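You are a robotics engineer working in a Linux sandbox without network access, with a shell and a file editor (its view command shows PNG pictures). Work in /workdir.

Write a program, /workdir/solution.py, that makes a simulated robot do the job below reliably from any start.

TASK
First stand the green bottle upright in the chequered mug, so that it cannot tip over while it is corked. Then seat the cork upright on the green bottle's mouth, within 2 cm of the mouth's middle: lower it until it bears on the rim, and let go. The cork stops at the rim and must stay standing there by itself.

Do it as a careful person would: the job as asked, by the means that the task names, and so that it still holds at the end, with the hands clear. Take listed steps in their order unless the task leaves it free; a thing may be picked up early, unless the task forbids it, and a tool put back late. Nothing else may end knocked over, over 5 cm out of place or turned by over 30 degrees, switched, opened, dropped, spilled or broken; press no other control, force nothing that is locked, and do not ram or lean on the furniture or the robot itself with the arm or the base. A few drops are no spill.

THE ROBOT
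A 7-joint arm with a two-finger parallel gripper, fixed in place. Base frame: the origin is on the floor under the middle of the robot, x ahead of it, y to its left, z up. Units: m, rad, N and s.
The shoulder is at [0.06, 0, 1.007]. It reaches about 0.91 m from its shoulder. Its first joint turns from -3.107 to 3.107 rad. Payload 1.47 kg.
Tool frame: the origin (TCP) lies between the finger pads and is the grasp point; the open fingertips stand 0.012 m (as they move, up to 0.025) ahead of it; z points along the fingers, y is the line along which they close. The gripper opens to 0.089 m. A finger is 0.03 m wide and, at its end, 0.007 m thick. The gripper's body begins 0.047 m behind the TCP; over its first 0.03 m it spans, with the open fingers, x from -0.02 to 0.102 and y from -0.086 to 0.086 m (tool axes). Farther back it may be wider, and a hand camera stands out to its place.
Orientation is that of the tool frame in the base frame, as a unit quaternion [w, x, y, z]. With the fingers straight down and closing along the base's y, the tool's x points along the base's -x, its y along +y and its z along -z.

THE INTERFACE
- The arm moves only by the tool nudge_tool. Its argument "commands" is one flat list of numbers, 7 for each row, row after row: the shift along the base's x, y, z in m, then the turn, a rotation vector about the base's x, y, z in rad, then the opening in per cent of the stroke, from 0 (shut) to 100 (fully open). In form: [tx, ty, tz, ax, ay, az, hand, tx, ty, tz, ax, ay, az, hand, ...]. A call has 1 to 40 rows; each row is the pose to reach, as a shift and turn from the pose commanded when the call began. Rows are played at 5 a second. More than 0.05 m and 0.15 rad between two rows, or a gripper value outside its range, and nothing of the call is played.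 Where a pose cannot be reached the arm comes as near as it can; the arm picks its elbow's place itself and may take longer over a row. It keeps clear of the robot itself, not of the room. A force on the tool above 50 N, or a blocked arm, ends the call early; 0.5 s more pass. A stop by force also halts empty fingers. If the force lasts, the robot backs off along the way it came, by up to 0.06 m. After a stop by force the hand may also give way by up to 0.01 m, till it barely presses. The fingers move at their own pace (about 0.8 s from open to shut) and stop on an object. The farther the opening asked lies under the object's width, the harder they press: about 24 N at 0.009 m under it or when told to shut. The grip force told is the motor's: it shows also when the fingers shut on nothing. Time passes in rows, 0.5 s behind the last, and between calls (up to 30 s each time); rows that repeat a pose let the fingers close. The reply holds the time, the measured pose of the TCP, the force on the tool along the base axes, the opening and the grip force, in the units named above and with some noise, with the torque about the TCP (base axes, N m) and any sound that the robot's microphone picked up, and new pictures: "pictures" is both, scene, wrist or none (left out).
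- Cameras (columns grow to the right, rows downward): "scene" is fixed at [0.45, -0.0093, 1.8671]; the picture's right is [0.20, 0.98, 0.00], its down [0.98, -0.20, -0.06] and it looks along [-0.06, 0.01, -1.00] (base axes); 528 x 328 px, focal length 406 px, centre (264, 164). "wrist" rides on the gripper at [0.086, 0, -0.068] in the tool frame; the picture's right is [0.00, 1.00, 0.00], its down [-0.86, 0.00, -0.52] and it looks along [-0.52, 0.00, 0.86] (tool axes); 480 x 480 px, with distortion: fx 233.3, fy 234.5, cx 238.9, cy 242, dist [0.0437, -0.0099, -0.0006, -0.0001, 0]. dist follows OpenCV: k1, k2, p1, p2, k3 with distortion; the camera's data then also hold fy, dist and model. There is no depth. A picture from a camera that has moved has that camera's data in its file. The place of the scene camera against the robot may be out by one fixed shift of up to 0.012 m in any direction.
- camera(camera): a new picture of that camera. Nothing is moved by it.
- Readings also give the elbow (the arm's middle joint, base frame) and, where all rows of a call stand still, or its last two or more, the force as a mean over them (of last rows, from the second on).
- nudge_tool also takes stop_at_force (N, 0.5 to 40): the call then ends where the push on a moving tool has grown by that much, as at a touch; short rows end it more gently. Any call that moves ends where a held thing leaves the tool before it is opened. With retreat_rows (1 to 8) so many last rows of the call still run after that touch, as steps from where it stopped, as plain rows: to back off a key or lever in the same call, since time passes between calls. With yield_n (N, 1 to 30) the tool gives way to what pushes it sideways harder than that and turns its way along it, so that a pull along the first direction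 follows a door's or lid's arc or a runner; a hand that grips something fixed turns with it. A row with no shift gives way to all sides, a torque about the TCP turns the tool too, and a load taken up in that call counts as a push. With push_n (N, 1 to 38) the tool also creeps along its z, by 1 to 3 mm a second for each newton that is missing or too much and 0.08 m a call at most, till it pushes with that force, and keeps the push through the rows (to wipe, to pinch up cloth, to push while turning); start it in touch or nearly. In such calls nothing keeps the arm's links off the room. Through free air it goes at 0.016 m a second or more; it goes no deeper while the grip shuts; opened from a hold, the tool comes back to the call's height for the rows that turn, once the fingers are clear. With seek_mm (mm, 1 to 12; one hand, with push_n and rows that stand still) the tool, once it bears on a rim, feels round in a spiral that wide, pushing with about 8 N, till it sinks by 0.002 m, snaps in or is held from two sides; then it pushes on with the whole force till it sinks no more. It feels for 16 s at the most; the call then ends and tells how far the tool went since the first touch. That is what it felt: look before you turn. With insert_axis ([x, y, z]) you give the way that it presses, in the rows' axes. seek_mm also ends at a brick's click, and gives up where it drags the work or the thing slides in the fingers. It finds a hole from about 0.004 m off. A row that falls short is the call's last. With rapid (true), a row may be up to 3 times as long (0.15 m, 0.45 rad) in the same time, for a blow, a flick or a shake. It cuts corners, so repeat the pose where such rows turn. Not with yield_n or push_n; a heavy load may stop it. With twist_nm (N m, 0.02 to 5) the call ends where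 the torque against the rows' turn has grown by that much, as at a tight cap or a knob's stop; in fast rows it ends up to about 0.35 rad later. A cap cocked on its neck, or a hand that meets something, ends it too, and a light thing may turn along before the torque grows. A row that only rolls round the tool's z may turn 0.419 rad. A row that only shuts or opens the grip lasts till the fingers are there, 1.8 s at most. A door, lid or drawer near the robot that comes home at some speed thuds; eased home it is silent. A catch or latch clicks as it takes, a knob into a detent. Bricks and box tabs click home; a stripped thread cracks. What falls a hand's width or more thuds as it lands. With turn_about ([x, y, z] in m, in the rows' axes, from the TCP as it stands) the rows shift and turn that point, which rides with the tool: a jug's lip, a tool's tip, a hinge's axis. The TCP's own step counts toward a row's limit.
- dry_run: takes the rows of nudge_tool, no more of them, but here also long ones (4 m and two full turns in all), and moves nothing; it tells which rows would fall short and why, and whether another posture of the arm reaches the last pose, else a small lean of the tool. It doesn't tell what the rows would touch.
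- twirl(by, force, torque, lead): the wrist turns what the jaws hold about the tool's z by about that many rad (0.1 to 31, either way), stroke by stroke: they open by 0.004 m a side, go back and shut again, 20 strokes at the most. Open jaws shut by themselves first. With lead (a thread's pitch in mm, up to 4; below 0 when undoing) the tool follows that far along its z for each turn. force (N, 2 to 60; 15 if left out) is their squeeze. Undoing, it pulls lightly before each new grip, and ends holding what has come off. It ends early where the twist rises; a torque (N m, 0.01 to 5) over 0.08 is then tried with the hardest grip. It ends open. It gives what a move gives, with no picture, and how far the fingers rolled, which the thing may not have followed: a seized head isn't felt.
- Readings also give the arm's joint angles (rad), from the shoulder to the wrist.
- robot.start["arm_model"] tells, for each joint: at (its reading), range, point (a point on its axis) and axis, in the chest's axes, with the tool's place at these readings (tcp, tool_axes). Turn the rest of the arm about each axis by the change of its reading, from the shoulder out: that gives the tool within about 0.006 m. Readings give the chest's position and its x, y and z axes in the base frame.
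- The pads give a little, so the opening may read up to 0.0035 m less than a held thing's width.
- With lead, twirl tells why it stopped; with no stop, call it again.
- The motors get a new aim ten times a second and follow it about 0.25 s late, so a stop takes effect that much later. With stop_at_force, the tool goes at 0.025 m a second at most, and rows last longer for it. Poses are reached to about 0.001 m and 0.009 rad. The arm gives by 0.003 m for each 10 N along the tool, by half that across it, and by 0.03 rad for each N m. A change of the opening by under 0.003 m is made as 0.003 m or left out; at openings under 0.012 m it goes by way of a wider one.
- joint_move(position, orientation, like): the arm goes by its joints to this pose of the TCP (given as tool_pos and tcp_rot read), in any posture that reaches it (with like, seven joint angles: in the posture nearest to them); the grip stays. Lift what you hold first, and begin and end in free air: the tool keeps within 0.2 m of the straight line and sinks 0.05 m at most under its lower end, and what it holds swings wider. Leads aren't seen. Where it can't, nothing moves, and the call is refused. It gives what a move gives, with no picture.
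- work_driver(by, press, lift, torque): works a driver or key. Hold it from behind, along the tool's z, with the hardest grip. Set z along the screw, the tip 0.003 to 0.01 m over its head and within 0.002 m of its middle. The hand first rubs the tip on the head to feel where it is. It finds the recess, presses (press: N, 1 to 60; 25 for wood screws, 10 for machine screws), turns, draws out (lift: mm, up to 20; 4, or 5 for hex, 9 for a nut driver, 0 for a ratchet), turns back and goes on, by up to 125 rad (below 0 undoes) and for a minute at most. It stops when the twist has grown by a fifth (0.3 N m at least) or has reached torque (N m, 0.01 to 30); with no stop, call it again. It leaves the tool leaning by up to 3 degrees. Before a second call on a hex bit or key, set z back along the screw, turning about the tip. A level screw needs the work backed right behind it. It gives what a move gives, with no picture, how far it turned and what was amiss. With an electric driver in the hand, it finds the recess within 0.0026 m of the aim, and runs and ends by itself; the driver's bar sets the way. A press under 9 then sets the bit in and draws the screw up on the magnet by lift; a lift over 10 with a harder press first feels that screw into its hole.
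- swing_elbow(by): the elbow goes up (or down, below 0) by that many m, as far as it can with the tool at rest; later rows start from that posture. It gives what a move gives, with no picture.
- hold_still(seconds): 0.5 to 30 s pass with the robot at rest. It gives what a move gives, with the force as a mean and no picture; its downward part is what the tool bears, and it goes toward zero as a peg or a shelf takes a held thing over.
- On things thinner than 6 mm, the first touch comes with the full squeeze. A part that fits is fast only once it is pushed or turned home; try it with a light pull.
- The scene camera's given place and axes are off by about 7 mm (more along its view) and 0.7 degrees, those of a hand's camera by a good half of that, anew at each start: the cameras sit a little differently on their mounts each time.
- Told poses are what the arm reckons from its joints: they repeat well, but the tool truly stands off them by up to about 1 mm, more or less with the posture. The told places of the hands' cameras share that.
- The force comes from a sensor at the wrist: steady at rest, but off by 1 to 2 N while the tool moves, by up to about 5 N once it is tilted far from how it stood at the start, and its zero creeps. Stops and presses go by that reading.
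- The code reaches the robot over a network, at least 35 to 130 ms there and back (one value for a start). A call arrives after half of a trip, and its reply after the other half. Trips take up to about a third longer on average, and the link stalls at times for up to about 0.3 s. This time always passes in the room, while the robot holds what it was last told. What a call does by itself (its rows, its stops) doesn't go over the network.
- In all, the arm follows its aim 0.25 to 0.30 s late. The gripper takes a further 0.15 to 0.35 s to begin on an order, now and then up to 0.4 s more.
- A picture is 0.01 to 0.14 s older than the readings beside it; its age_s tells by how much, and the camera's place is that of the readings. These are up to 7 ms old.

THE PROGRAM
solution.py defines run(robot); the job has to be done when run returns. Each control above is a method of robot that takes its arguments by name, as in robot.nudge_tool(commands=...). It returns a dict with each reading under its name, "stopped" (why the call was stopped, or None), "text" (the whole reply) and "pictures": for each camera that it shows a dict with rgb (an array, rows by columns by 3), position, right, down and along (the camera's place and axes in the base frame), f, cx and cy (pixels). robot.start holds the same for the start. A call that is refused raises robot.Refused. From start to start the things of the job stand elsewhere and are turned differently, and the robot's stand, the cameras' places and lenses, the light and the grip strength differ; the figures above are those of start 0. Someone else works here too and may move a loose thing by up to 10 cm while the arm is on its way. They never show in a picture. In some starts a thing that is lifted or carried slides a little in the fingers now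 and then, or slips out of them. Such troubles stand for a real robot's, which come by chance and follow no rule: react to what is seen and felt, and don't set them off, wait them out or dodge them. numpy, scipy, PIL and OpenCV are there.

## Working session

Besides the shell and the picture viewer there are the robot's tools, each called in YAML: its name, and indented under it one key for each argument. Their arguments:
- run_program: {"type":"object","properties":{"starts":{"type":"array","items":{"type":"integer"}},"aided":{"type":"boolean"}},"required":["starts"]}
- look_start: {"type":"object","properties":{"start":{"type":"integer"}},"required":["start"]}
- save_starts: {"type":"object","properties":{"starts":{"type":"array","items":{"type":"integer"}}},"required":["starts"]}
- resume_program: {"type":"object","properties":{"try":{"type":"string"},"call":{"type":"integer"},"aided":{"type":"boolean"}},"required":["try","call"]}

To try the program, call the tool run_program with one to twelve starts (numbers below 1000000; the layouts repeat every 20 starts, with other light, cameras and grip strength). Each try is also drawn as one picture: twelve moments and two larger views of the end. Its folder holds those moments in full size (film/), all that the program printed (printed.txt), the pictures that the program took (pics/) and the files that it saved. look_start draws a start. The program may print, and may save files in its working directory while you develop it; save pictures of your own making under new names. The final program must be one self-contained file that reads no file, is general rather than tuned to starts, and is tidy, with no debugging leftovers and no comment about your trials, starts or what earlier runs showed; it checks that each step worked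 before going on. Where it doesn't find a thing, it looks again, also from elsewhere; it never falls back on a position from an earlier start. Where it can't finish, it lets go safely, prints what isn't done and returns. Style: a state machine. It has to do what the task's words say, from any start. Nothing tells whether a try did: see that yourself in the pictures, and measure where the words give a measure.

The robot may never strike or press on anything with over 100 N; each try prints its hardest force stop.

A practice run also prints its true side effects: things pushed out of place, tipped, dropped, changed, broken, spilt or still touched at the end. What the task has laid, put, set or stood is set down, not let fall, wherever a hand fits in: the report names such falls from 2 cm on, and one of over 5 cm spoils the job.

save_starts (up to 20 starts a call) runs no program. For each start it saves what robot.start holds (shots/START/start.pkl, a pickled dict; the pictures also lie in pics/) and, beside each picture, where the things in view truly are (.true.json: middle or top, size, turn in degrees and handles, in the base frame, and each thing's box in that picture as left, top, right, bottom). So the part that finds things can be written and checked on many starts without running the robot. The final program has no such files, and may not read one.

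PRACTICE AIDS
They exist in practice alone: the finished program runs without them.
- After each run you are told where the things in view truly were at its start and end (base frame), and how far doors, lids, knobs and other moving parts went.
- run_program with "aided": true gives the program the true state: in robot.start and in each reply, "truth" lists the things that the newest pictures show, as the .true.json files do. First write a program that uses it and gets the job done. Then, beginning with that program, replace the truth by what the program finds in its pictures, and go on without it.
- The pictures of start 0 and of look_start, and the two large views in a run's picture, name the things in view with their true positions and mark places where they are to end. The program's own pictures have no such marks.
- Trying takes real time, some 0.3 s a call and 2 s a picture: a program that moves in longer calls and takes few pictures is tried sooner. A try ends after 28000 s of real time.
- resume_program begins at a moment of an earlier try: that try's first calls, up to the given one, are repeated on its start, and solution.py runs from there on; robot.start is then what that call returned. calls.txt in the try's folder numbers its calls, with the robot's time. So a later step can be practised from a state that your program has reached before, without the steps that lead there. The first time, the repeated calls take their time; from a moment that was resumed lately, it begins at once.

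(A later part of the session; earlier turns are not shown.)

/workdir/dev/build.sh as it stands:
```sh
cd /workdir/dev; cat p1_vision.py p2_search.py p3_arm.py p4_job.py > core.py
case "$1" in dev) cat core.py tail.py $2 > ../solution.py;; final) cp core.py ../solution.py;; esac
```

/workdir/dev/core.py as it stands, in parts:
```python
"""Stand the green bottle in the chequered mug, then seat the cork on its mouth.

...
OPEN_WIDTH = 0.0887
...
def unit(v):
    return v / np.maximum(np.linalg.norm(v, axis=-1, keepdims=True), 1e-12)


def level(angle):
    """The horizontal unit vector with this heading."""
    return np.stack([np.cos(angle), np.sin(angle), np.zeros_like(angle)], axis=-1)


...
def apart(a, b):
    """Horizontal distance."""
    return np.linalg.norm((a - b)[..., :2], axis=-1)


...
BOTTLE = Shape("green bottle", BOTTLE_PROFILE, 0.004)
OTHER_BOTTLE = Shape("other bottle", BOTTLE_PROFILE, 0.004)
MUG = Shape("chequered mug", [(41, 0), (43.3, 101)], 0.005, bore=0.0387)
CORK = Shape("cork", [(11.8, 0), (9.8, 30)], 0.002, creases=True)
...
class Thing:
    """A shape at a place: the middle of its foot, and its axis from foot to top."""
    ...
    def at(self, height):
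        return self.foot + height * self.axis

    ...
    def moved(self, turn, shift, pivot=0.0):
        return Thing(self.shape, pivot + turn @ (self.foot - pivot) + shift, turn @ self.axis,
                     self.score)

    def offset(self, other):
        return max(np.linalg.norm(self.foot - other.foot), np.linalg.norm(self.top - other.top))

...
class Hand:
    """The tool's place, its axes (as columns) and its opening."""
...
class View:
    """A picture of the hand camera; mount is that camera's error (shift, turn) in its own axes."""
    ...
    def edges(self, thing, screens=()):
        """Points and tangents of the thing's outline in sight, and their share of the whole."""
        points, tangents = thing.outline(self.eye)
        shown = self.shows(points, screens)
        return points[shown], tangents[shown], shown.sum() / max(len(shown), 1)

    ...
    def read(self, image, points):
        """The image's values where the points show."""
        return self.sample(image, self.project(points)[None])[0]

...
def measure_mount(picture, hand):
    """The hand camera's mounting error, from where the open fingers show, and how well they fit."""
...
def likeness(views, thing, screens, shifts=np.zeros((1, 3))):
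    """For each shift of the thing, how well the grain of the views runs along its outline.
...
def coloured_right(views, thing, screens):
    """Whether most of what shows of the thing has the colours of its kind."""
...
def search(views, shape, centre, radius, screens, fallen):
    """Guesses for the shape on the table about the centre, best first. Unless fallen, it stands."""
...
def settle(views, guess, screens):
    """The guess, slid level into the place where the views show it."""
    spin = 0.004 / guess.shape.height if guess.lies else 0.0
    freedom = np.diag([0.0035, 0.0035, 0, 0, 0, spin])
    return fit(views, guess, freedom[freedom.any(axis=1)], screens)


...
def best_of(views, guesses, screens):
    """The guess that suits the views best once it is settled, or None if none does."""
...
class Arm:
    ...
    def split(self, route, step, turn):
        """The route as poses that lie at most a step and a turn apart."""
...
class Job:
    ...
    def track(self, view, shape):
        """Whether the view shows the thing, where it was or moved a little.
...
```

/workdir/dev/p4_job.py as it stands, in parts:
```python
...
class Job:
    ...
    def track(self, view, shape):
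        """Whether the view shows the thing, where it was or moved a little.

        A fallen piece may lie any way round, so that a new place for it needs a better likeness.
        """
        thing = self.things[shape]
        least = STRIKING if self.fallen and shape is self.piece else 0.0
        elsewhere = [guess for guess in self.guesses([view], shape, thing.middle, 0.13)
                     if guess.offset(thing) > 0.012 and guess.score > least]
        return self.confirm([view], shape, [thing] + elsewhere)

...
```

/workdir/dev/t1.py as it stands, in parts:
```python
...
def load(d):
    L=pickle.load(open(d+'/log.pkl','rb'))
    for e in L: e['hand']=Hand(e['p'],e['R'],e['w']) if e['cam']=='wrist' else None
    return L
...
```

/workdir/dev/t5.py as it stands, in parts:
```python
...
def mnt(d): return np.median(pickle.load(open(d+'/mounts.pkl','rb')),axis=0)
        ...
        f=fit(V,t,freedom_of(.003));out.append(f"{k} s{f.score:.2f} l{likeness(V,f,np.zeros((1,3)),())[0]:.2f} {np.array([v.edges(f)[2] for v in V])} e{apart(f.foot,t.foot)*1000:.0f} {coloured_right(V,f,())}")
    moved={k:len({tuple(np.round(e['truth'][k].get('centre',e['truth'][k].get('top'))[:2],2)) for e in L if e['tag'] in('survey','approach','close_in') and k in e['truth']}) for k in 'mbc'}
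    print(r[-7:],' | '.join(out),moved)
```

View /workdir/runs/025_start5404/film.png

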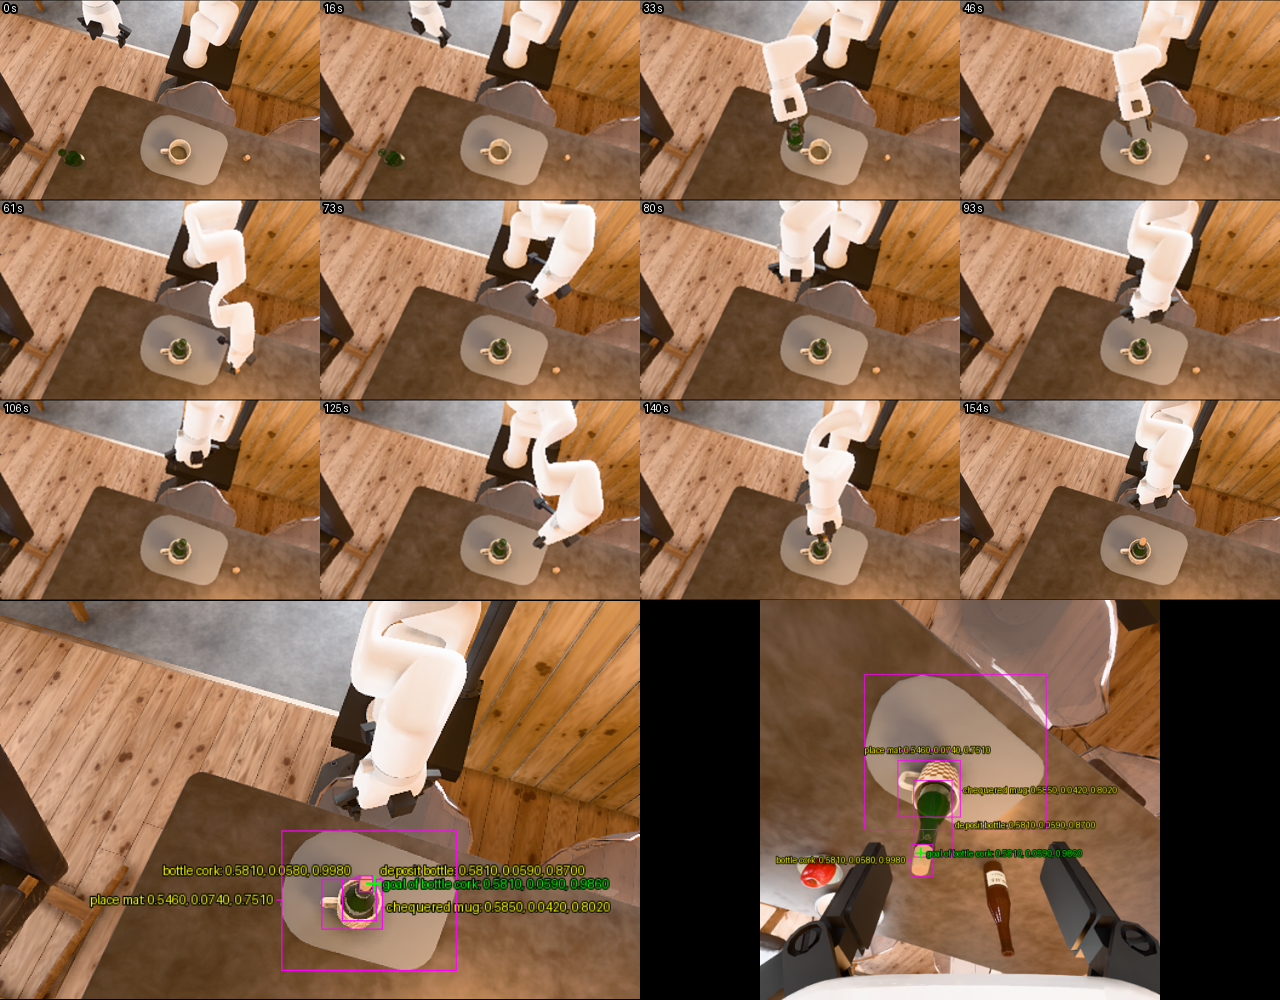

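```bash
cd /workdir/runs; for d in 022_* 025_*; do n=$(wc -l < $d/calls.txt); [ $n -gt 52 ] && echo "$d $n $(awk '{c=substr($4,1,1); printf "%s", c}' $d/calls.txt)"; done; echo "normal  $(awk '{printf "%s", substr($4,1,1)}' 025_start5405/calls.txt)"; echo "regrip  $(awk '{printf "%s", substr($4,1,1)}' 023_start307/calls.txt)"; md5sum ../solution.py
```

```text
022_start1222 93 jncncncdncncncnncncnnndncncncnncdncncnncnnnncncdncdncncnncdnnndncdncdncdncncnncdncncncnnnncnc
022_start213 55 jncncncdncncnncdncncnncnnnncncdncdncncnncdncncncnnnncnc
022_start214 55 jncncncdncncnncdncncnncnnnncncdncdncncnncdncncncnnnncnc
022_start218 99 jncncncdncncnncncnnndncncnncncnnndncncnncdncncnncnnnncncdncncnncdnnndncdncdncdncncnncdncncncnnnncnc
022_start219 67 jncncncdncncnncdncncnncnnnncncdncncndncdncdncdncncnncdncncncnnnncnc
025_start5404 100 jncncncdncncnncdncncnncnnnncncdncdncdncdncdncdncdncdncdncdncdncdncdncdncdncdncdncncnncdncncncnnnncnc
025_start5417 58 jncncncdncncnncdncncnncnnnncncdncncndncncnncdncncncnnnncnc
normal  jncncncdncncnncdncncnncnnnncncdncncnncdncncncnnnncnc
regrip  jncncncdncncnncncnnndncncnncdncncnncnnnncncdncncnncdncncncnnnncnc
5498b381d50f46c34eb42cd8876d9c5b  ../solution.py
```

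```bash
cd /workdir/runs/025_start5404; ls pics | head -80 | tr '\n' ' '; ls film; sed -n 28,90p calls.txt | tr '\n' ';'; cat pics/$(ls pics | grep json | sed -n 5p) | head -c 900
```

```text
000_scene.json 000_scene.png 000_wrist.json 000_wrist.png 003_wrist.json 003_wrist.png 006_wrist.json 006_wrist.png 008_wrist.json 008_wrist.png 012_wrist.json 012_wrist.png 015_wrist.json 015_wrist.png 018_wrist.json 018_wrist.png 022_wrist.json 022_wrist.png 024_wrist.json 024_wrist.png 028_wrist.json 028_wrist.png 034_wrist.json 034_wrist.png 037_wrist.json 037_wrist.png 040_wrist.json 040_wrist.png 044_wrist.json 044_wrist.png 047_wrist.json 047_wrist.png 051_wrist.json 051_wrist.png 054_wrist.json 054_wrist.png 058_wrist.json 058_wrist.png 061_wrist.json 061_wrist.png 065_wrist.json 065_wrist.png 069_wrist.json 069_wrist.png 072_wrist.json 072_wrist.png 076_wrist.json 076_wrist.png 080_wrist.json 080_wrist.png 084_wrist.json 084_wrist.png 088_wrist.json 088_wrist.png 091_wrist.json 091_wrist.png 094_wrist.json 094_wrist.png 098_wrist.json 098_wrist.png 101_wrist.json 101_wrist.png 104_wrist.json 104_wrist.png 108_wrist.json 108_wrist.png 110_wrist.json 110_wrist.png 112_wrist.json 112_wrist.png 118_wrist.json 118_wrist.png 120_wrist.json 120_wrist.png 00_0s.png
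01_16s.png
02_33s.png
03_46s.png
04_61s.png
05_73s.png
06_80s.png
07_93s.png
08_106s.png
09_125s.png
10_140s.png
11_154s.png
28 50.7 s camera;29 52.2 s nudge_tool;30 52.3 s camera;31 52.6 s dry_run;32 56.7 s nudge_tool;33 56.8 s camera;34 57.1 s dry_run;35 61.3 s nudge_tool;36 61.3 s camera;37 61.6 s dry_run;38 65.3 s nudge_tool;39 65.4 s camera;40 65.4 s dry_run;41 67.6 s nudge_tool;42 67.6 s camera;43 67.7 s dry_run;44 69.8 s nudge_tool;45 69.8 s camera;46 71.7 s dry_run;47 73.4 s nudge_tool;48 73.5 s camera;49 75.5 s dry_run;50 77.9 s nudge_tool;51 77.9 s camera;52 79.9 s dry_run;53 82.2 s nudge_tool;54 82.2 s camera;55 84.1 s dry_run;56 86.1 s nudge_tool;57 86.1 s camera;58 88.2 s dry_run;59 90.8 s nudge_tool;60 90.8 s camera;61 93.4 s dry_run;62 95.9 s nudge_tool;63 96.0 s camera;64 98.4 s dry_run;65 100.6 s nudge_tool;66 100.6 s camera;67 103.2 s dry_run;68 106.1 s nudge_tool;69 106.2 s camera;70 108.7 s dry_run;71 112.5 s nudge_tool;72 112.5 s camera;73 112.5 s dry_run;74 114.7 s nudge_tool;75 114.7 s camera;76 114.8 s dry_run;77 117.1 s nudge_tool;78 117.2 s camera;79 124.6 s dry_run;80 128.0 s nudge_tool;81 128.0 s camera;82 131.3 s nudge_tool;83 131.4 s camera;84 134.1 s nudge_tool;85 135.5 s nudge_tool;86 135.5 s camera;87 135.6 s dry_run;88 139.8 s nudge_tool;89 139.8 s camera;90 141.4 s nudge_tool;{"position": [0.2608, -0.2585, 1.2185], "right": [0.2859, 0.9583, 0.002], "down": [0.8231, -0.2466, 0.5114], "along": [0.4905, -0.1446, -0.8594], "f": 233.3, "cx": 238.9, "cy": 242.0, "fy": 234.5, "dist": [0.0437, -0.0099, -0.0006, -0.0001, 0], "model": "radial", "age_s": 0.045}
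```

```bash
cd /workdir/runs/025_start5404/pics; python3 - <<'E'
import cv2,numpy as np,glob
F=sorted(glob.glob('*_wrist.png'))
sel=[f for f in F if 40<=int(f[:3])<=104]
print(sel)
ims=[]
for f in [f for f in sel if int(f[:3]) in (40,44,47,51,54,58,61,91,94,98,101,104)]:
    im=cv2.resize(cv2.imread(f),(400,400),interpolation=cv2.INTER_AREA); cv2.putText(im,f[:3],(5,20),0,.7,(255,255,255),2); ims.append(im)
cv2.imwrite('/workdir/dev/m5.png',np.vstack([np.hstack(ims[i:i+4]) for i in (0,4,8)]))
E
```

```text
['040_wrist.png', '044_wrist.png', '047_wrist.png', '051_wrist.png', '054_wrist.png', '058_wrist.png', '061_wrist.png', '065_wrist.png', '069_wrist.png', '072_wrist.png', '076_wrist.png', '080_wrist.png', '084_wrist.png', '088_wrist.png', '091_wrist.png', '094_wrist.png', '098_wrist.png', '101_wrist.png', '104_wrist.png']
```

View /workdir/dev/m5.png

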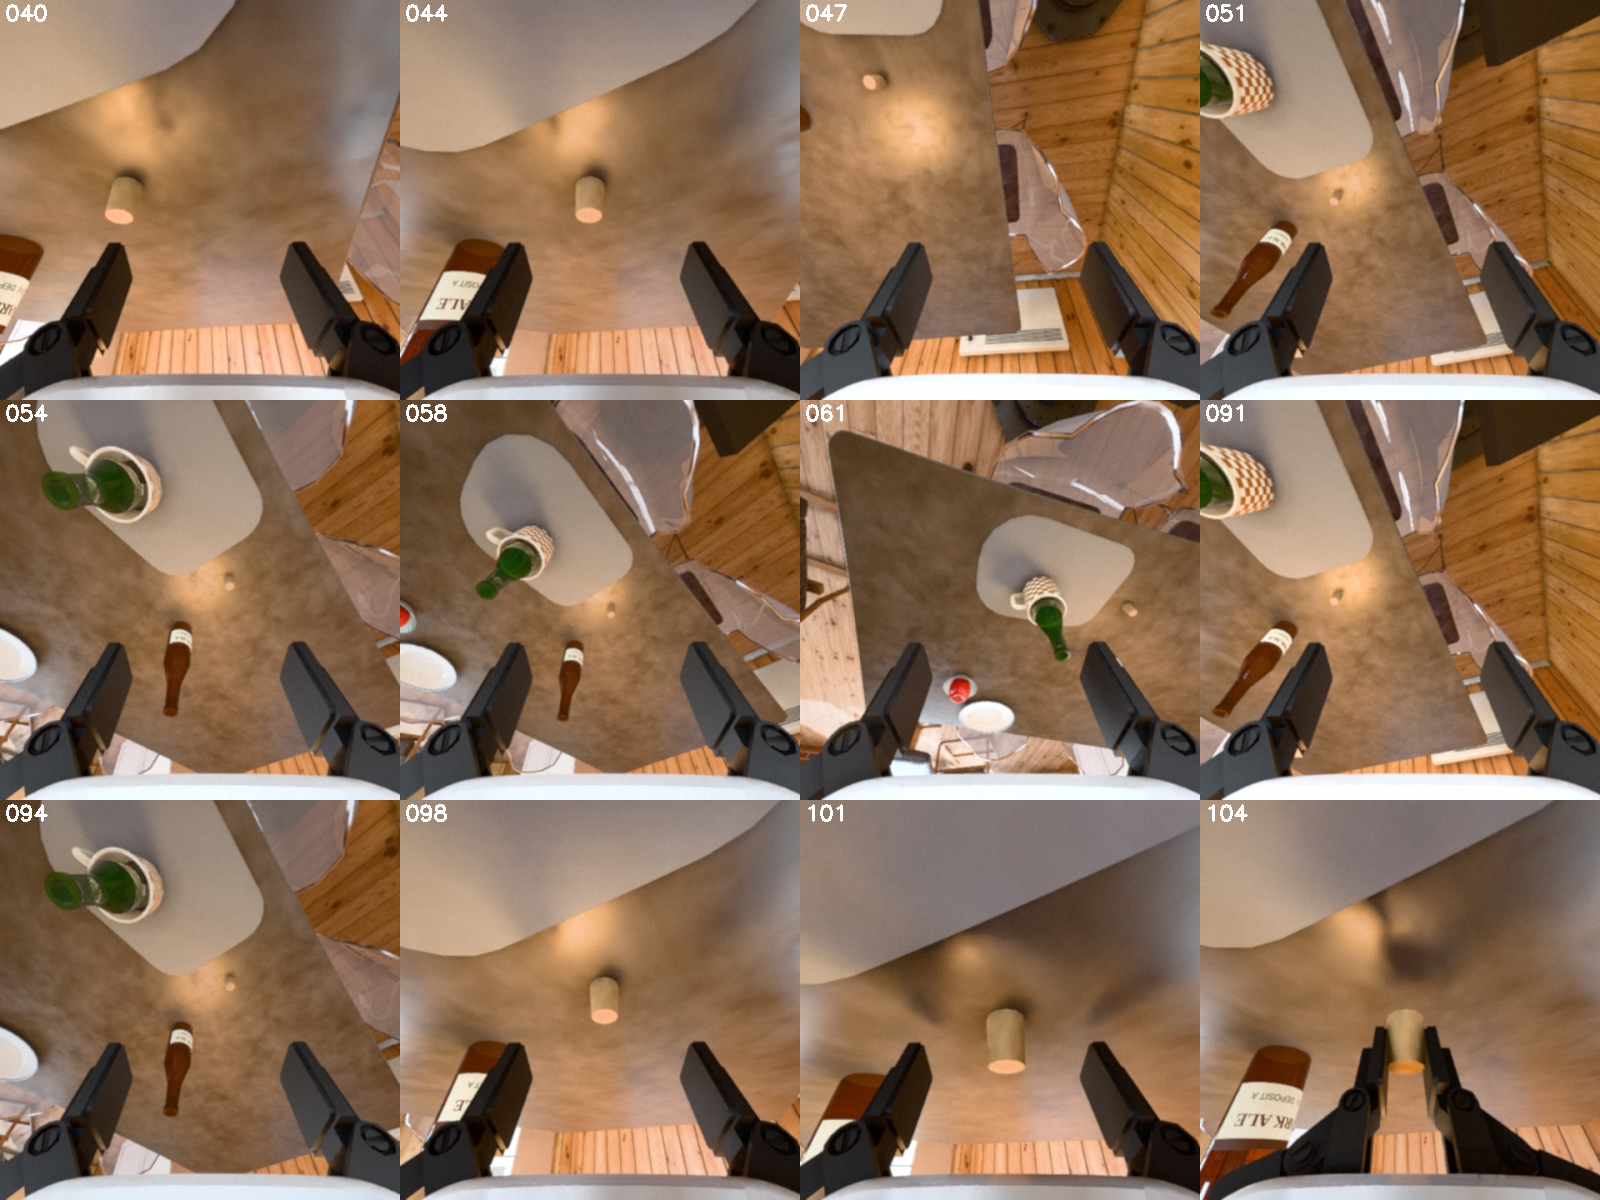

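```bash
cd /workdir/dev; cat > t37.py <<'E'
from core import *
import json,glob,sys
np.set_printoptions(precision=4,suppress=True,linewidth=200)
def loadpics(d):
    out={}
    for f in sorted(glob.glob(d+'/pics/*_wrist.json')):
        p=json.load(open(f)); p['rgb']=cv2.imread(f[:-4]+'png')[...,::-1].copy()
        C=np.column_stack([p['right'],p['down'],p['along']])
        T=np.column_stack([[0,1,0],unit(np.array([-.857,0,-.515])),unit(np.array([-.515,0,.857]))])
        R=Rotation.from_matrix(C@T.T).as_matrix()
        out[int(f.split('/')[-1][:3])]=(p,Hand(np.array(p['position'])-R@[.086,0,-.068],R,OPEN_WIDTH))
    return out
if __name__=='__main__':
    P=loadpics('../runs/025_start5404')
    ms=[measure_mount(*P[k]) for k in (3,6,8,12,15)]; print([round(s,2) for m,s in ms])
    m=np.median([m for m,s in ms],axis=0); print(m)
    for k in (40,44,98,101):
        v=View(*P[k],m); print(k,P[k][1].position)
        G=search([v],CORK,np.array([.55,.33,0]),.13,[],False)
        for g in G[:3]:
            t=settle([v],g,[]); 
            spots=t.at(CORK.height*np.linspace(.42,.68,9)[:,None])
            print('  ',g.foot,round(g.score,2),t.foot,'s',round(t.score,2),'l',likeness([v],t,[])[0].round(2),coloured_right([v],t,[]),v.read(v.colour,spots).mean(0))
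        print('  best',best_of([v],G,[]))
E
python3 t37.py
```

```text
[1.0, 1.0, 0.99, 1.0, 1.0]
[-0.0031 -0.0006  0.0004  0.0011 -0.0061  0.0036]
40 [0.4922 0.3338 0.8297]
   [0.559 0.324 0.75 ] 0.53 [0.5573 0.3232 0.75  ] s 0.93 l 0.53 True [5.2606 5.0148 4.6327]
   [0.508 0.273 0.75 ] 0.18 [0.5096 0.2719 0.75  ] s 0.14 l 0.16 True [5.5445 5.2801 4.9141]
   [0.622 0.357 0.75 ] 0.12 [0.6194 0.3589 0.75  ] s 0.16 l 0.05 True [5.2487 5.0117 4.7508]
  best Thing(shape=<core.Shape object at 0x7fc01e694e90>, foot=array([0.5573, 0.3232, 0.75  ]), axis=array([0., 0., 1.]), score=0.9306930693069307)
44 [0.5493 0.3089 0.8307]
   [0.568 0.318 0.75 ] 0.68 [0.5678 0.3177 0.75  ] s 0.99 l 0.69 True [5.2973 5.0793 4.7483]
   [0.541 0.267 0.75 ] 0.19 [0.5432 0.267  0.75  ] s 0.12 l 0.2 True [5.5767 5.3364 5.0563]
   [0.589 0.348 0.75 ] 0.13 [0.59   0.3519 0.75  ] s 0.45 l 0.15 True [5.2147 4.9412 4.5999]
  best Thing(shape=<core.Shape object at 0x7fc01e694e90>, foot=array([0.5678, 0.3177, 0.75  ]), axis=array([0., 0., 1.]), score=0.9900990099009901)
98 [0.5592 0.3027 0.83  ]
   [0.568 0.318 0.75 ] 0.7 [0.5677 0.318  0.75  ] s 1.0 l 0.72 True [5.3258 5.112  4.7804]
   [0.541 0.249 0.75 ] 0.19 [0.5421 0.2521 0.75  ] s 0.13 l 0.18 True [5.6062 5.3741 5.115 ]
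   [0.589 0.354 0.75 ] 0.14 [0.5877 0.3552 0.75  ] s 0.41 l 0.14 True [5.24 4.97 4.65]
  best Thing(shape=<core.Shape object at 0x7fc01e694e90>, foot=array([0.5677, 0.318 , 0.75  ]), axis=array([0., 0., 1.]), score=1.0)
101 [0.5681 0.3185 0.7854]
   [0.568 0.318 0.75 ] 0.6 [0.568  0.3185 0.75  ] s 0.99 l 0.61 True [5.3066 5.0966 4.7633]
   [0.562 0.3   0.75 ] 0.3 [0.5587 0.3032 0.75  ] s 0.31 l -0.05 True [5.2876 5.0769 4.7398]
   [0.622 0.27  0.75 ] 0.17 [0.6188 0.2746 0.75  ] s 0.07 l -0.03 True [5.1653 4.9177 4.5924]
  best Thing(shape=<core.Shape object at 0x7fc01e694e90>, foot=array([0.568 , 0.3185, 0.75  ]), axis=array([0., 0., 1.]), score=0.99)
```

```bash
cd /workdir/dev; cat t5.py | head -20; cat > t38.py <<'E'
# how well does track() follow a thing that is off its remembered place by d, for two thresholds
from t5 import *
import multiprocessing as mp
cv2.setNumThreads(1)
SH={s.name:s for s in (MUG,BOTTLE,OTHER_BOTTLE,CORK)}
def work(r):
    L=load(r);m=mnt(r);rng=np.random.default_rng(1);out=[]
    for i,s in enumerate(L[:-1]):
        after=L[i+1]['things']; before=s['things']
        placed='green bottle' in before and 'chequered mug' in before and apart(before['green bottle'][0],before['chequered mug'][0])<.02
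        if s['tag'] in('approach','close_in'): shape=CORK if placed else BOTTLE
        elif s['tag']=='aim' and placed: shape=MUG
        else: continue
        if shape.name not in before: continue
        v=View(s['pic'],s['hand'],m); sc=[Thing(SH[k],*t) for k,t in before.items() if k!=shape.name]
        t0=Thing(shape,*before[shape.name])
        if shape is MUG and v.edges(t0,sc)[2]<=.2: continue
        ref=best_of([v],[t0],sc)
        if ref is None: continue
        for d in (0,.005,.008,.0105):
            t=ref.moved(np.eye(3),d*level(rng.uniform(0,6.3)))
            G=search([v],shape,t.middle,.13,sc,False);row=[]
            for th in (.012,.005):
                b=best_of([v],[t]+[g for g in G if g.offset(t)>th],sc)
                row.append(99 if b is None else b.offset(ref)*1000)
            out.append((shape.name,s['tag'],d,*row))
    return out
if __name__=='__main__':
    with mp.Pool(2) as p: R=sum(p.map(work,sorted(glob.glob('../runs/02[134]_*')),1),[])
    for key in sorted({x[:3] for x in R}):
        A=np.array([x[3:] for x in R if x[:3]==key])
        print(key,len(A),'lost',(A==99).sum(0),'off>2mm',((A>2)&(A<99)).sum(0),'max',np.where(A<99,A,0).max(0).round(1))
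E
time python3 t38.py
```

```text
from t1 import *
import core
np.set_printoptions(precision=2)
def mnt(d): return np.median(pickle.load(open(d+'/mounts.pkl','rb')),axis=0)
if __name__=='__main__':
  for r in sorted(glob.glob('../runs/00[45]_*')):
    L=load(r);m=mnt(r);V=[View(e['pic'],e['hand'],m) for e in L[:3]];out=[]
    for k in 'mbc':
        t=truth(L[2],k)
        if k=='m': t.foot[2]=.75
        f=fit(V,t,freedom_of(.003));out.append(f"{k} s{f.score:.2f} l{likeness(V,f,np.zeros((1,3)),())[0]:.2f} {np.array([v.edges(f)[2] for v in V])} e{apart(f.foot,t.foot)*1000:.0f} {coloured_right(V,f,())}")
    moved={k:len({tuple(np.round(e['truth'][k].get('centre',e['truth'][k].get('top'))[:2],2)) for e in L if e['tag'] in('survey','approach','close_in') and k in e['truth']}) for k in 'mbc'}
    print(r[-7:],' | '.join(out),moved)
('chequered mug', 'aim', 0) 37 lost [0 0] off>2mm [0 0] max [0.4 0.4]
('chequered mug', 'aim', 0.005) 37 lost [0 0] off>2mm [0 0] max [0.4 0.4]
('chequered mug', 'aim', 0.008) 37 lost [0 0] off>2mm [0 0] max [0.3 0.3]
('chequered mug', 'aim', 0.0105) 37 lost [0 0] off>2mm [0 0] max [0.3 0.3]
('cork', 'approach', 0) 43 lost [0 0] off>2mm [0 0] max [0. 0.]
('cork', 'approach', 0.005) 43 lost [0 0] off>2mm [0 0] max [0. 0.]
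('cork', 'approach', 0.008) 43 lost [0 0] off>2mm [0 0] max [0.1 0.1]
('cork', 'approach', 0.0105) 43 lost [0 0] off>2mm [0 0] max [0.2 0.2]
('cork', 'close_in', 0) 39 lost [0 0] off>2mm [0 0] max [0. 0.]
('cork', 'close_in', 0.005) 39 lost [0 0] off>2mm [0 0] max [0. 0.]
('cork', 'close_in', 0.008) 39 lost [0 0] off>2mm [0 0] max [0.1 0.1]
('cork', 'close_in', 0.0105) 39 lost [1 0] off>2mm [0 0] max [1.4 0.1]
('green bottle', 'approach', 0) 42 lost [0 0] off>2mm [0 0] max [0.7 0.8]
('green bottle', 'approach', 0.005) 42 lost [0 0] off>2mm [1 1] max [2.7 2.7]
('green bottle', 'approach', 0.008) 42 lost [0 0] off>2mm [1 0] max [16.1  1.1]
('green bottle', 'approach', 0.0105) 42 lost [0 0] off>2mm [0 0] max [1.9 1.9]
('green bottle', 'close_in', 0) 48 lost [0 0] off>2mm [2 2] max [7.5 7.5]
('green bottle', 'close_in', 0.005) 48 lost [0 0] off>2mm [1 2] max [7.8 7.8]
('green bottle', 'close_in', 0.008) 48 lost [0 0] off>2mm [3 2] max [5.5 5.5]
('green bottle', 'close_in', 0.0105) 48 lost [0 0] off>2mm [4 3] max [6.3 6.3]
real	3m4.528s
user	5m58.357s
sys	0m1.309s
```

```bash
cd /workdir/dev; sed -i 's/if guess.offset(thing) > 0.012 and guess.score > least/if guess.offset(thing) > 0.005 and guess.score > least/' p4_job.py; sh build.sh final; diff final_v1.py ../solution.py; cp ../solution.py final_v2.py; md5sum ../solution.py
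```

```text
863c863
<                      if guess.offset(thing) > 0.012 and guess.score > least]
---
>                      if guess.offset(thing) > 0.005 and guess.score > least]
f0b40162a6ad7055d7e97ebb9ac55b1b  ../solution.py
```

run_program:
  starts: [7000,7001,7002,7003,7004,7005,7006,7007,7008,7009,7010,7011]

```text
start 7000: the program ran to its end; ended at 115 s after 78 calls; force stops 0; side effects: none; picture: runs/026_start7000/film.png
truly, at the start (base frame, m): deposit bottle middle [0.5, -0.268, 0.862], turned 175.0 degrees; table mug top [0.63, 0.11, 0.758], turned -75.0 degrees; bottle cork middle [0.55, 0.4, 0.765], turned -90.0 degrees
truly, at the end (base frame, m): deposit bottle middle [0.63, 0.107, 0.87], turned -150.0 degrees; bottle cork middle [0.629, 0.106, 0.998], turned -119.0 degrees; chequered mug middle [0.635, 0.092, 0.802], turned -75.0 degrees; place mat middle [0.596, 0.123, 0.751], turned -90.0 degrees
The green bottle stands in the mug and the cork stands on its mouth.

start 7001: the program ran to its end; ended at 88 s after 55 calls; force stops 0; side effects: none; picture: runs/026_start7001/film.png
truly, at the start (base frame, m): deposit bottle middle [0.802, -0.232, 0.862], turned -111.0 degrees; table mug top [0.58, 0.01, 0.758], turned -75.0 degrees; bottle cork middle [0.5, 0.3, 0.765], turned -90.0 degrees
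truly, at the end (base frame, m): deposit bottle middle [0.582, 0.008, 0.87], turned -93.0 degrees; bottle cork middle [0.583, 0.008, 0.998], turned -109.0 degrees; chequered mug middle [0.585, -0.008, 0.802], turned -75.0 degrees; place mat middle [0.546, 0.023, 0.751], turned -90.0 degrees
The green bottle stands in the mug and the cork stands on its mouth.

start 7002: the program ran to its end; ended at 126 s after 75 calls; force stops 0; side effects: none; picture: runs/026_start7002/film.png
truly, at the start (base frame, m): deposit bottle middle [0.842, -0.147, 0.862], turned -162.0 degrees; table mug top [0.63, 0.06, 0.758], turned -75.0 degrees; bottle cork middle [0.55, 0.35, 0.765], turned -90.0 degrees
truly, at the end (base frame, m): deposit bottle middle [0.632, 0.061, 0.87], turned -140.0 degrees; bottle cork middle [0.633, 0.061, 0.998], turned -119.0 degrees; chequered mug middle [0.635, 0.042, 0.802], turned -75.0 degrees; place mat middle [0.596, 0.073, 0.751], turned -90.0 degrees
The cork has slipped out of the fingers.
The green bottle stands in the mug and the cork stands on its mouth.

start 7003: the program ran to its end; ended at 79 s after 52 calls; force stops 0; side effects: none; picture: runs/026_start7003/film.png
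truly, at the start (base frame, m): deposit bottle middle [0.432, -0.237, 0.862], turned -28.0 degrees; table mug top [0.58, 0.11, 0.758], turned -75.0 degrees; bottle cork middle [0.5, 0.4, 0.765], turned -90.0 degrees
truly, at the end (base frame, m): deposit bottle middle [0.58, 0.108, 0.87], turned 16.0 degrees; bottle cork middle [0.581, 0.109, 0.998], turned -120.0 degrees; chequered mug middle [0.585, 0.092, 0.802], turned -75.0 degrees; place mat middle [0.546, 0.123, 0.751], turned -90.0 degrees
The green bottle stands in the mug and the cork stands on its mouth.

start 7004: the program ran to its end; ended at 91 s after 55 calls; force stops 0; side effects: none; picture: runs/026_start7004/film.png
truly, at the start (base frame, m): deposit bottle middle [0.749, -0.338, 0.862], turned -69.0 degrees; table mug top [0.58, 0.06, 0.758], turned -75.0 degrees; bottle cork middle [0.5, 0.35, 0.765], turned -90.0 degrees; chequered mug middle [0.585, 0.042, 0.802], turned -75.0 degrees
truly, at the end (base frame, m): deposit bottle middle [0.584, 0.061, 0.87], turned -30.0 degrees; bottle cork middle [0.585, 0.061, 0.998], turned -122.0 degrees; chequered mug middle [0.585, 0.042, 0.802], turned -75.0 degrees; place mat middle [0.546, 0.073, 0.751], turned -90.0 degrees
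The green bottle stands in the mug and the cork stands on its mouth.

start 7005: the program ran to its end; ended at 83 s after 52 calls; force stops 0; side effects: none; picture: runs/026_start7005/film.png
truly, at the start (base frame, m): deposit bottle middle [0.446, -0.249, 0.862], turned -152.0 degrees; table mug top [0.58, 0.06, 0.758], turned -75.0 degrees; bottle cork middle [0.5, 0.35, 0.765], turned -90.0 degrees; chequered mug middle [0.585, 0.042, 0.802], turned -75.0 degrees
truly, at the end (base frame, m): deposit bottle middle [0.579, 0.059, 0.87], turned -113.0 degrees; bottle cork middle [0.579, 0.06, 0.998], turned -122.0 degrees; chequered mug middle [0.585, 0.042, 0.802], turned -75.0 degrees; place mat middle [0.546, 0.073, 0.751], turned -90.0 degrees
The green bottle stands in the mug and the cork stands on its mouth.

start 7006: the program ran to its end; ended at 86 s after 52 calls; force stops 0; side effects: none; picture: runs/026_start7006/film.png
truly, at the start (base frame, m): deposit bottle middle [0.816, -0.1, 0.862], turned 131.0 degrees; table mug top [0.63, 0.06, 0.758], turned -75.0 degrees; bottle cork middle [0.55, 0.35, 0.765], turned -90.0 degrees
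truly, at the end (base frame, m): deposit bottle middle [0.632, 0.062, 0.87], turned 149.0 degrees; bottle cork middle [0.632, 0.062, 0.998], turned -119.0 degrees; chequered mug middle [0.635, 0.042, 0.802], turned -75.0 degrees; place mat middle [0.596, 0.073, 0.751], turned -90.0 degrees
The green bottle stands in the mug and the cork stands on its mouth.

start 7007: the program ran to its end; ended at 101 s after 67 calls; force stops 0; side effects: none; picture: runs/026_start7007/film.png
truly, at the start (base frame, m): deposit bottle middle [0.538, -0.259, 0.862], turned 40.0 degrees; table mug top [0.58, 0.01, 0.758], turned -75.0 degrees; bottle cork middle [0.5, 0.3, 0.765], turned -90.0 degrees
truly, at the end (base frame, m): deposit bottle middle [0.581, 0.008, 0.87], turned 70.0 degrees; bottle cork middle [0.582, 0.009, 0.998], turned -126.0 degrees; chequered mug middle [0.585, -0.008, 0.802], turned -75.0 degrees; place mat middle [0.546, 0.023, 0.751], turned -90.0 degrees
The green bottle stands in the mug and the cork stands on its mouth.

start 7008: the program ran to its end; ended at 135 s after 86 calls; force stops 0; side effects: none; picture: runs/026_start7008/film.png
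truly, at the start (base frame, m): deposit bottle middle [0.462, -0.331, 0.862], turned -137.0 degrees; table mug top [0.58, 0.06, 0.758], turned -75.0 degrees; bottle cork middle [0.5, 0.35, 0.765], turned -90.0 degrees; chequered mug middle [0.585, 0.042, 0.802], turned -75.0 degrees; place mat middle [0.546, 0.073, 0.751], turned -90.0 degrees
truly, at the end (base frame, m): deposit bottle middle [0.579, 0.06, 0.87], turned -87.0 degrees; bottle cork middle [0.578, 0.059, 0.998], turned -119.0 degrees; chequered mug middle [0.585, 0.042, 0.802], turned -75.0 degrees; place mat middle [0.546, 0.073, 0.751], turned -90.0 degrees
The cork has slipped out of the fingers.
The green bottle stands in the mug and the cork stands on its mouth.

start 7009: the program ran to its end; ended at 94 s after 58 calls; force stops 0; side effects: none; picture: runs/026_start7009/film.png
truly, at the start (base frame, m): deposit bottle middle [0.38, -0.305, 0.862], turned -126.0 degrees; table mug top [0.53, 0.01, 0.758], turned -75.0 degrees; bottle cork middle [0.45, 0.3, 0.765], turned -90.0 degrees; chequered mug middle [0.535, -0.008, 0.802], turned -75.0 degrees
truly, at the end (base frame, m): deposit bottle middle [0.53, 0.009, 0.87], turned -81.0 degrees; bottle cork middle [0.53, 0.009, 0.998], turned -130.0 degrees; chequered mug middle [0.535, -0.008, 0.802], turned -75.0 degrees; place mat middle [0.496, 0.023, 0.751], turned -90.0 degrees
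The green bottle stands in the mug and the cork stands on its mouth.

start 7010: the program ran to its end; ended at 161 s after 100 calls; force stops 0; side effects: none; picture: runs/026_start7010/film.png
truly, at the start (base frame, m): deposit bottle middle [0.662, -0.219, 0.862], turned 8.0 degrees; table mug top [0.58, 0.06, 0.758], turned -75.0 degrees; bottle cork middle [0.5, 0.35, 0.765], turned -90.0 degrees
truly, at the end (base frame, m): deposit bottle middle [0.579, 0.058, 0.87], turned 38.0 degrees; bottle cork middle [0.58, 0.058, 0.998], turned -136.0 degrees; chequered mug middle [0.585, 0.042, 0.802], turned -75.0 degrees; place mat middle [0.546, 0.073, 0.751], turned -90.0 degrees
The cork has slipped out of the fingers.
The cork has slipped out of the fingers.
The green bottle stands in the mug and the cork stands on its mouth.

start 7011: the program ran to its end; ended at 94 s after 58 calls; force stops 0; side effects: none; picture: runs/026_start7011/film.png
truly, at the start (base frame, m): deposit bottle middle [0.54, -0.242, 0.862], turned 112.0 degrees; table mug top [0.58, 0.11, 0.758], turned -75.0 degrees; bottle cork middle [0.5, 0.4, 0.765], turned -90.0 degrees
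truly, at the end (base frame, m): deposit bottle middle [0.58, 0.109, 0.87], turned 151.0 degrees; bottle cork middle [0.58, 0.11, 0.998], turned -115.0 degrees; chequered mug middle [0.585, 0.092, 0.802], turned -75.0 degrees; place mat middle [0.546, 0.123, 0.751], turned -90.0 degrees
The green bottle stands in the mug and the cork stands on its mouth.
```

run_program:
  starts: [7012,7013,7014,7015,7016,7017,7018,7019,7021,7022,7024,7026]

```text
start 7012: the program ran to its end; ended at 196 s after 112 calls; force stops 0; side effects: none; picture: runs/027_start7012/film.png
truly, at the start (base frame, m): deposit bottle middle [0.794, -0.12, 0.862], turned -149.0 degrees; table mug top [0.58, 0.11, 0.758], turned -75.0 degrees; bottle cork middle [0.5, 0.4, 0.765], turned -90.0 degrees
truly, at the end (base frame, m): deposit bottle middle [0.581, 0.11, 0.87], turned -131.0 degrees; bottle cork middle [0.581, 0.109, 0.998], turned -118.0 degrees; chequered mug middle [0.585, 0.092, 0.802], turned -75.0 degrees; place mat middle [0.546, 0.124, 0.751], turned -90.0 degrees
The green bottle has slipped out of the fingers.
The green bottle stands in the mug and the cork stands on its mouth.

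start 7013: the program ran to its end; ended at 85 s after 52 calls; force stops 0; side effects: none; picture: runs/027_start7013/film.png
truly, at the start (base frame, m): deposit bottle middle [0.543, -0.352, 0.862], turned 62.0 degrees; table mug top [0.63, 0.06, 0.758], turned -75.0 degrees; bottle cork middle [0.55, 0.35, 0.765], turned -90.0 degrees; chequered mug middle [0.635, 0.042, 0.802], turned -75.0 degrees
truly, at the end (base frame, m): deposit bottle middle [0.629, 0.058, 0.87], turned 98.0 degrees; bottle cork middle [0.629, 0.058, 0.998], turned -119.0 degrees; chequered mug middle [0.635, 0.042, 0.802], turned -75.0 degrees; place mat middle [0.596, 0.073, 0.751], turned -90.0 degrees
The green bottle stands in the mug and the cork stands on its mouth.

start 7014: the program ran to its end; ended at 81 s after 52 calls; force stops 0; side effects: none; picture: runs/027_start7014/film.png
truly, at the start (base frame, m): deposit bottle middle [0.406, -0.226, 0.862], turned -64.0 degrees; table mug top [0.58, 0.06, 0.758], turned -75.0 degrees; bottle cork middle [0.5, 0.35, 0.765], turned -90.0 degrees
truly, at the end (base frame, m): deposit bottle middle [0.58, 0.059, 0.87], turned -25.0 degrees; bottle cork middle [0.58, 0.059, 0.998], turned -122.0 degrees; chequered mug middle [0.585, 0.042, 0.802], turned -75.0 degrees; place mat middle [0.546, 0.074, 0.751], turned -90.0 degrees
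The green bottle stands in the mug and the cork stands on its mouth.

start 7015: the program ran to its end; ended at 79 s after 52 calls; force stops 0; side effects: none; picture: runs/027_start7015/film.png
truly, at the start (base frame, m): deposit bottle middle [0.499, -0.326, 0.862], turned 78.0 degrees; table mug top [0.58, 0.06, 0.758], turned -75.0 degrees; bottle cork middle [0.5, 0.35, 0.765], turned -90.0 degrees; chequered mug middle [0.585, 0.042, 0.802], turned -75.0 degrees
truly, at the end (base frame, m): deposit bottle middle [0.581, 0.06, 0.87], turned 121.0 degrees; bottle cork middle [0.581, 0.06, 0.998], turned -122.0 degrees; chequered mug middle [0.585, 0.042, 0.802], turned -75.0 degrees; place mat middle [0.546, 0.074, 0.751], turned -90.0 degrees
The green bottle stands in the mug and the cork stands on its mouth.

start 7016: the program ran to its end; ended at 84 s after 52 calls; force stops 0; side effects: none; picture: runs/027_start7016/film.png
truly, at the start (base frame, m): deposit bottle middle [0.726, -0.268, 0.862], turned -129.0 degrees; table mug top [0.58, 0.01, 0.758], turned -75.0 degrees; bottle cork middle [0.5, 0.3, 0.765], turned -90.0 degrees; chequered mug middle [0.585, -0.008, 0.802], turned -75.0 degrees; place mat middle [0.546, 0.023, 0.751], turned -90.0 degrees
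truly, at the end (base frame, m): deposit bottle middle [0.577, 0.007, 0.87], turned -106.0 degrees; bottle cork middle [0.578, 0.007, 0.998], turned -124.0 degrees; chequered mug middle [0.585, -0.008, 0.802], turned -75.0 degrees; place mat middle [0.546, 0.023, 0.751], turned -90.0 degrees
The green bottle stands in the mug and the cork stands on its mouth.

start 7017: the program ran to its end; ended at 89 s after 52 calls; force stops 0; side effects: none; picture: runs/027_start7017/film.png
truly, at the start (base frame, m): deposit bottle middle [0.708, -0.365, 0.862], turned -90.0 degrees; table mug top [0.63, 0.01, 0.758], turned -75.0 degrees; bottle cork middle [0.55, 0.3, 0.765], turned -90.0 degrees
truly, at the end (base frame, m): deposit bottle middle [0.633, 0.013, 0.87], turned -55.0 degrees; bottle cork middle [0.635, 0.015, 0.998], turned -121.0 degrees; chequered mug middle [0.635, -0.008, 0.802], turned -75.0 degrees; place mat middle [0.596, 0.023, 0.751], turned -90.0 degrees
The green bottle stands in the mug and the cork stands on its mouth.

start 7018: the program ran to its end; ended at 83 s after 52 calls; force stops 0; side effects: none; picture: runs/027_start7018/film.png
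truly, at the start (base frame, m): deposit bottle middle [0.574, -0.383, 0.862], turned 73.0 degrees; table mug top [0.58, 0.06, 0.758], turned -75.0 degrees; bottle cork middle [0.5, 0.35, 0.765], turned -90.0 degrees
truly, at the end (base frame, m): deposit bottle middle [0.58, 0.059, 0.87], turned 117.0 degrees; bottle cork middle [0.582, 0.06, 0.998], turned -122.0 degrees; chequered mug middle [0.585, 0.042, 0.802], turned -75.0 degrees; place mat middle [0.546, 0.073, 0.751], turned -90.0 degrees
The green bottle stands in the mug and the cork stands on its mouth.

start 7019: the program ran to its end; ended at 4381 s after 584 calls; force stops 0; side effects: empty bottle broken; picture: runs/027_start7019/film.png
truly, at the start (base frame, m): deposit bottle middle [0.575, -0.324, 0.862], turned 99.0 degrees; table mug top [0.63, 0.06, 0.758], turned -75.0 degrees; bottle cork middle [0.55, 0.35, 0.765], turned -90.0 degrees
truly, at the end (base frame, m): table mug top [0.63, 0.06, 0.758], turned -75.0 degrees; bottle cork middle [0.55, 0.35, 0.765], turned -90.0 degrees; chequered mug middle [0.635, 0.042, 0.802], turned -75.0 degrees; place mat middle [0.596, 0.073, 0.751], turned -90.0 degrees
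The green bottle has slipped out of the fingers.
The green bottle is not in the mug and the cork is not on the bottle: the step 'resume' keeps failing.

start 7021: the program ran to its end; ended at 130 s after 87 calls; force stops 0; side effects: none; picture: runs/027_start7021/film.png
truly, at the start (base frame, m): deposit bottle middle [0.802, -0.232, 0.862], turned -111.0 degrees; table mug top [0.58, 0.01, 0.758], turned -75.0 degrees; bottle cork middle [0.5, 0.3, 0.765], turned -90.0 degrees
truly, at the end (base frame, m): deposit bottle middle [0.584, 0.013, 0.87], turned -89.0 degrees; bottle cork middle [0.584, 0.014, 0.998], turned -138.0 degrees; chequered mug middle [0.585, -0.008, 0.802], turned -75.0 degrees; place mat middle [0.546, 0.023, 0.751], turned -90.0 degrees
The green bottle stands in the mug and the cork stands on its mouth.

start 7022: the program ran to its end; ended at 102 s after 61 calls; force stops 0; side effects: none; picture: runs/027_start7022/film.png
truly, at the start (base frame, m): deposit bottle middle [0.842, -0.147, 0.862], turned -162.0 degrees; table mug top [0.63, 0.06, 0.758], turned -75.0 degrees; bottle cork middle [0.55, 0.35, 0.765], turned -90.0 degrees
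truly, at the end (base frame, m): deposit bottle middle [0.637, 0.056, 0.87], turned -146.0 degrees; bottle cork middle [0.637, 0.057, 0.998], turned -119.0 degrees; chequered mug middle [0.635, 0.041, 0.802], turned -76.0 degrees; place mat middle [0.596, 0.073, 0.751], turned -90.0 degrees
The green bottle stands in the mug and the cork stands on its mouth.

start 7024: the program ran to its end; ended at 91 s after 55 calls; force stops 0; side effects: none; picture: runs/027_start7024/film.png
truly, at the start (base frame, m): deposit bottle middle [0.749, -0.338, 0.862], turned -69.0 degrees; table mug top [0.58, 0.06, 0.758], turned -75.0 degrees; bottle cork middle [0.5, 0.35, 0.765], turned -90.0 degrees
truly, at the end (base frame, m): deposit bottle middle [0.586, 0.059, 0.87], turned -37.0 degrees; bottle cork middle [0.587, 0.06, 0.998], turned -117.0 degrees; chequered mug middle [0.585, 0.042, 0.802], turned -75.0 degrees; place mat middle [0.546, 0.073, 0.751], turned -90.0 degrees
The green bottle stands in the mug and the cork stands on its mouth.

start 7026: the program ran to its end; ended at 93 s after 57 calls; force stops 0; side effects: none; picture: runs/027_start7026/film.png
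truly, at the start (base frame, m): deposit bottle middle [0.816, -0.1, 0.862], turned 131.0 degrees; table mug top [0.63, 0.06, 0.758], turned -75.0 degrees; bottle cork middle [0.55, 0.35, 0.765], turned -90.0 degrees
truly, at the end (base frame, m): deposit bottle middle [0.633, 0.062, 0.87], turned 144.0 degrees; bottle cork middle [0.634, 0.062, 0.998], turned -118.0 degrees; chequered mug middle [0.635, 0.042, 0.802], turned -75.0 degrees; place mat middle [0.596, 0.073, 0.751], turned -90.0 degrees
The green bottle stands in the mug and the cork stands on its mouth.
```

```bash
cd /workdir/runs; for d in 026_* 027_*; do n=$(wc -l < $d/calls.txt); [ $n -gt 52 ] && echo "$d $n $(awk '{c=substr($4,1,1); printf "%s", c}' $d/calls.txt)"; done; echo "normal           $(awk '{printf "%s", substr($4,1,1)}' 025_start5405/calls.txt)"
```

```text
026_start7000 78 jncncncdncncnncncnnndncncnncncnnndncncnncdncncnncnnnncncdncncnncdncncncnnnncnc
026_start7001 55 jncncncdncncnncdncncnncnnnncncdncdncncnncdncncncnnnncnc
026_start7002 75 jncncncdncncncnncdncncnncnnnncncdncncnncdnnndncdncdncdncncnncdncncncnnnncnc
026_start7004 55 jncncncdncncnncdncncnncnnnncncdncdncncnncdncncncnnnncnc
026_start7007 67 jncncncdncncnncdncncnncnnnncncdncncndncdncdncdncncnncdncncncnnnncnc
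026_start7008 86 jncncncdncncnncncnnndncncnncdncncnncnnnncncdncncnncdnnndncdncdncdncncnncdncncncnnnncnc
026_start7009 58 jncncncdncncnncdncncnncnnnncncdncncndncncnncdncncncnnnncnc
026_start7010 100 jncncncdncncnncdncncnncnnnncncdncncndncncnncdnnndncdncdncdncncnncdnnndncdncdncdncncnncdncncncnnnncnc
026_start7011 58 jncncncdncncnncdncncnncnnnncncdncncndncncnncdncncncnnnncnc
027_start7012 112 jncncncdncncnncncnnndncncnncncnnndncncnncncnnndncncnncdnnndncdncdncdncncnncdncncnncnnnncncdncncnncdncncncnnnncnc
027_start7019 584 jncncncdncncnncdnnndncdncdncdncdncdncdncdncdncdncdncdncdncdncdncdncdncdncdncdncdncdncdncdncdncdncdncdncdncdncdncdncdncdncdncdncdncdncdncdncdncdncdncdncdncdncdncdncdncdncdncdncdncdncdncdncdncdncdncdncdncdncdncdncdncdncdncdncdncdncdncdncdncdncdncdncdncdncdncdncdncdncdncdncdncdncdncdncdncdncdncdncdncdncdncdncdncdncdncdncdncdncdncdncdncdncdncdncdncdncdncdncdncdncdncdncdncdncdncdncdncdncdncdncdncdncdncdncdncdncdncdncdncdncdncdncdncdncdncdncdncdncdncdncdncdncdncdncdncdncdncdncdncdncdncdncdncdncdncdncdncdncdncdncdncdncdncdncdncdncdncdncdncdncdncdncdncdncdncdncdncdncdncdncdncdncdncdncn
027_start7021 87 jncncncdncncncnncncnnndncncncnncncnnndncncncnncdncncnncnnnncncdncdncncnncdncncncnnnncnc
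027_start7022 61 jncncncdncncnncdncncnncndncncnncnnnncncdncncnncdncncncnnnncnc
027_start7024 55 jncncncdncncnncdncncnncnnnncncdncdncncnncdncncncnnnncnc
027_start7026 57 jncncncdncncncnncdncncnncnnnncncdncdncncnncdncncncnnnncnc
normal           jncncncdncncnncdncncnncnnnncncdncncnncdncncncnnnncnc
```

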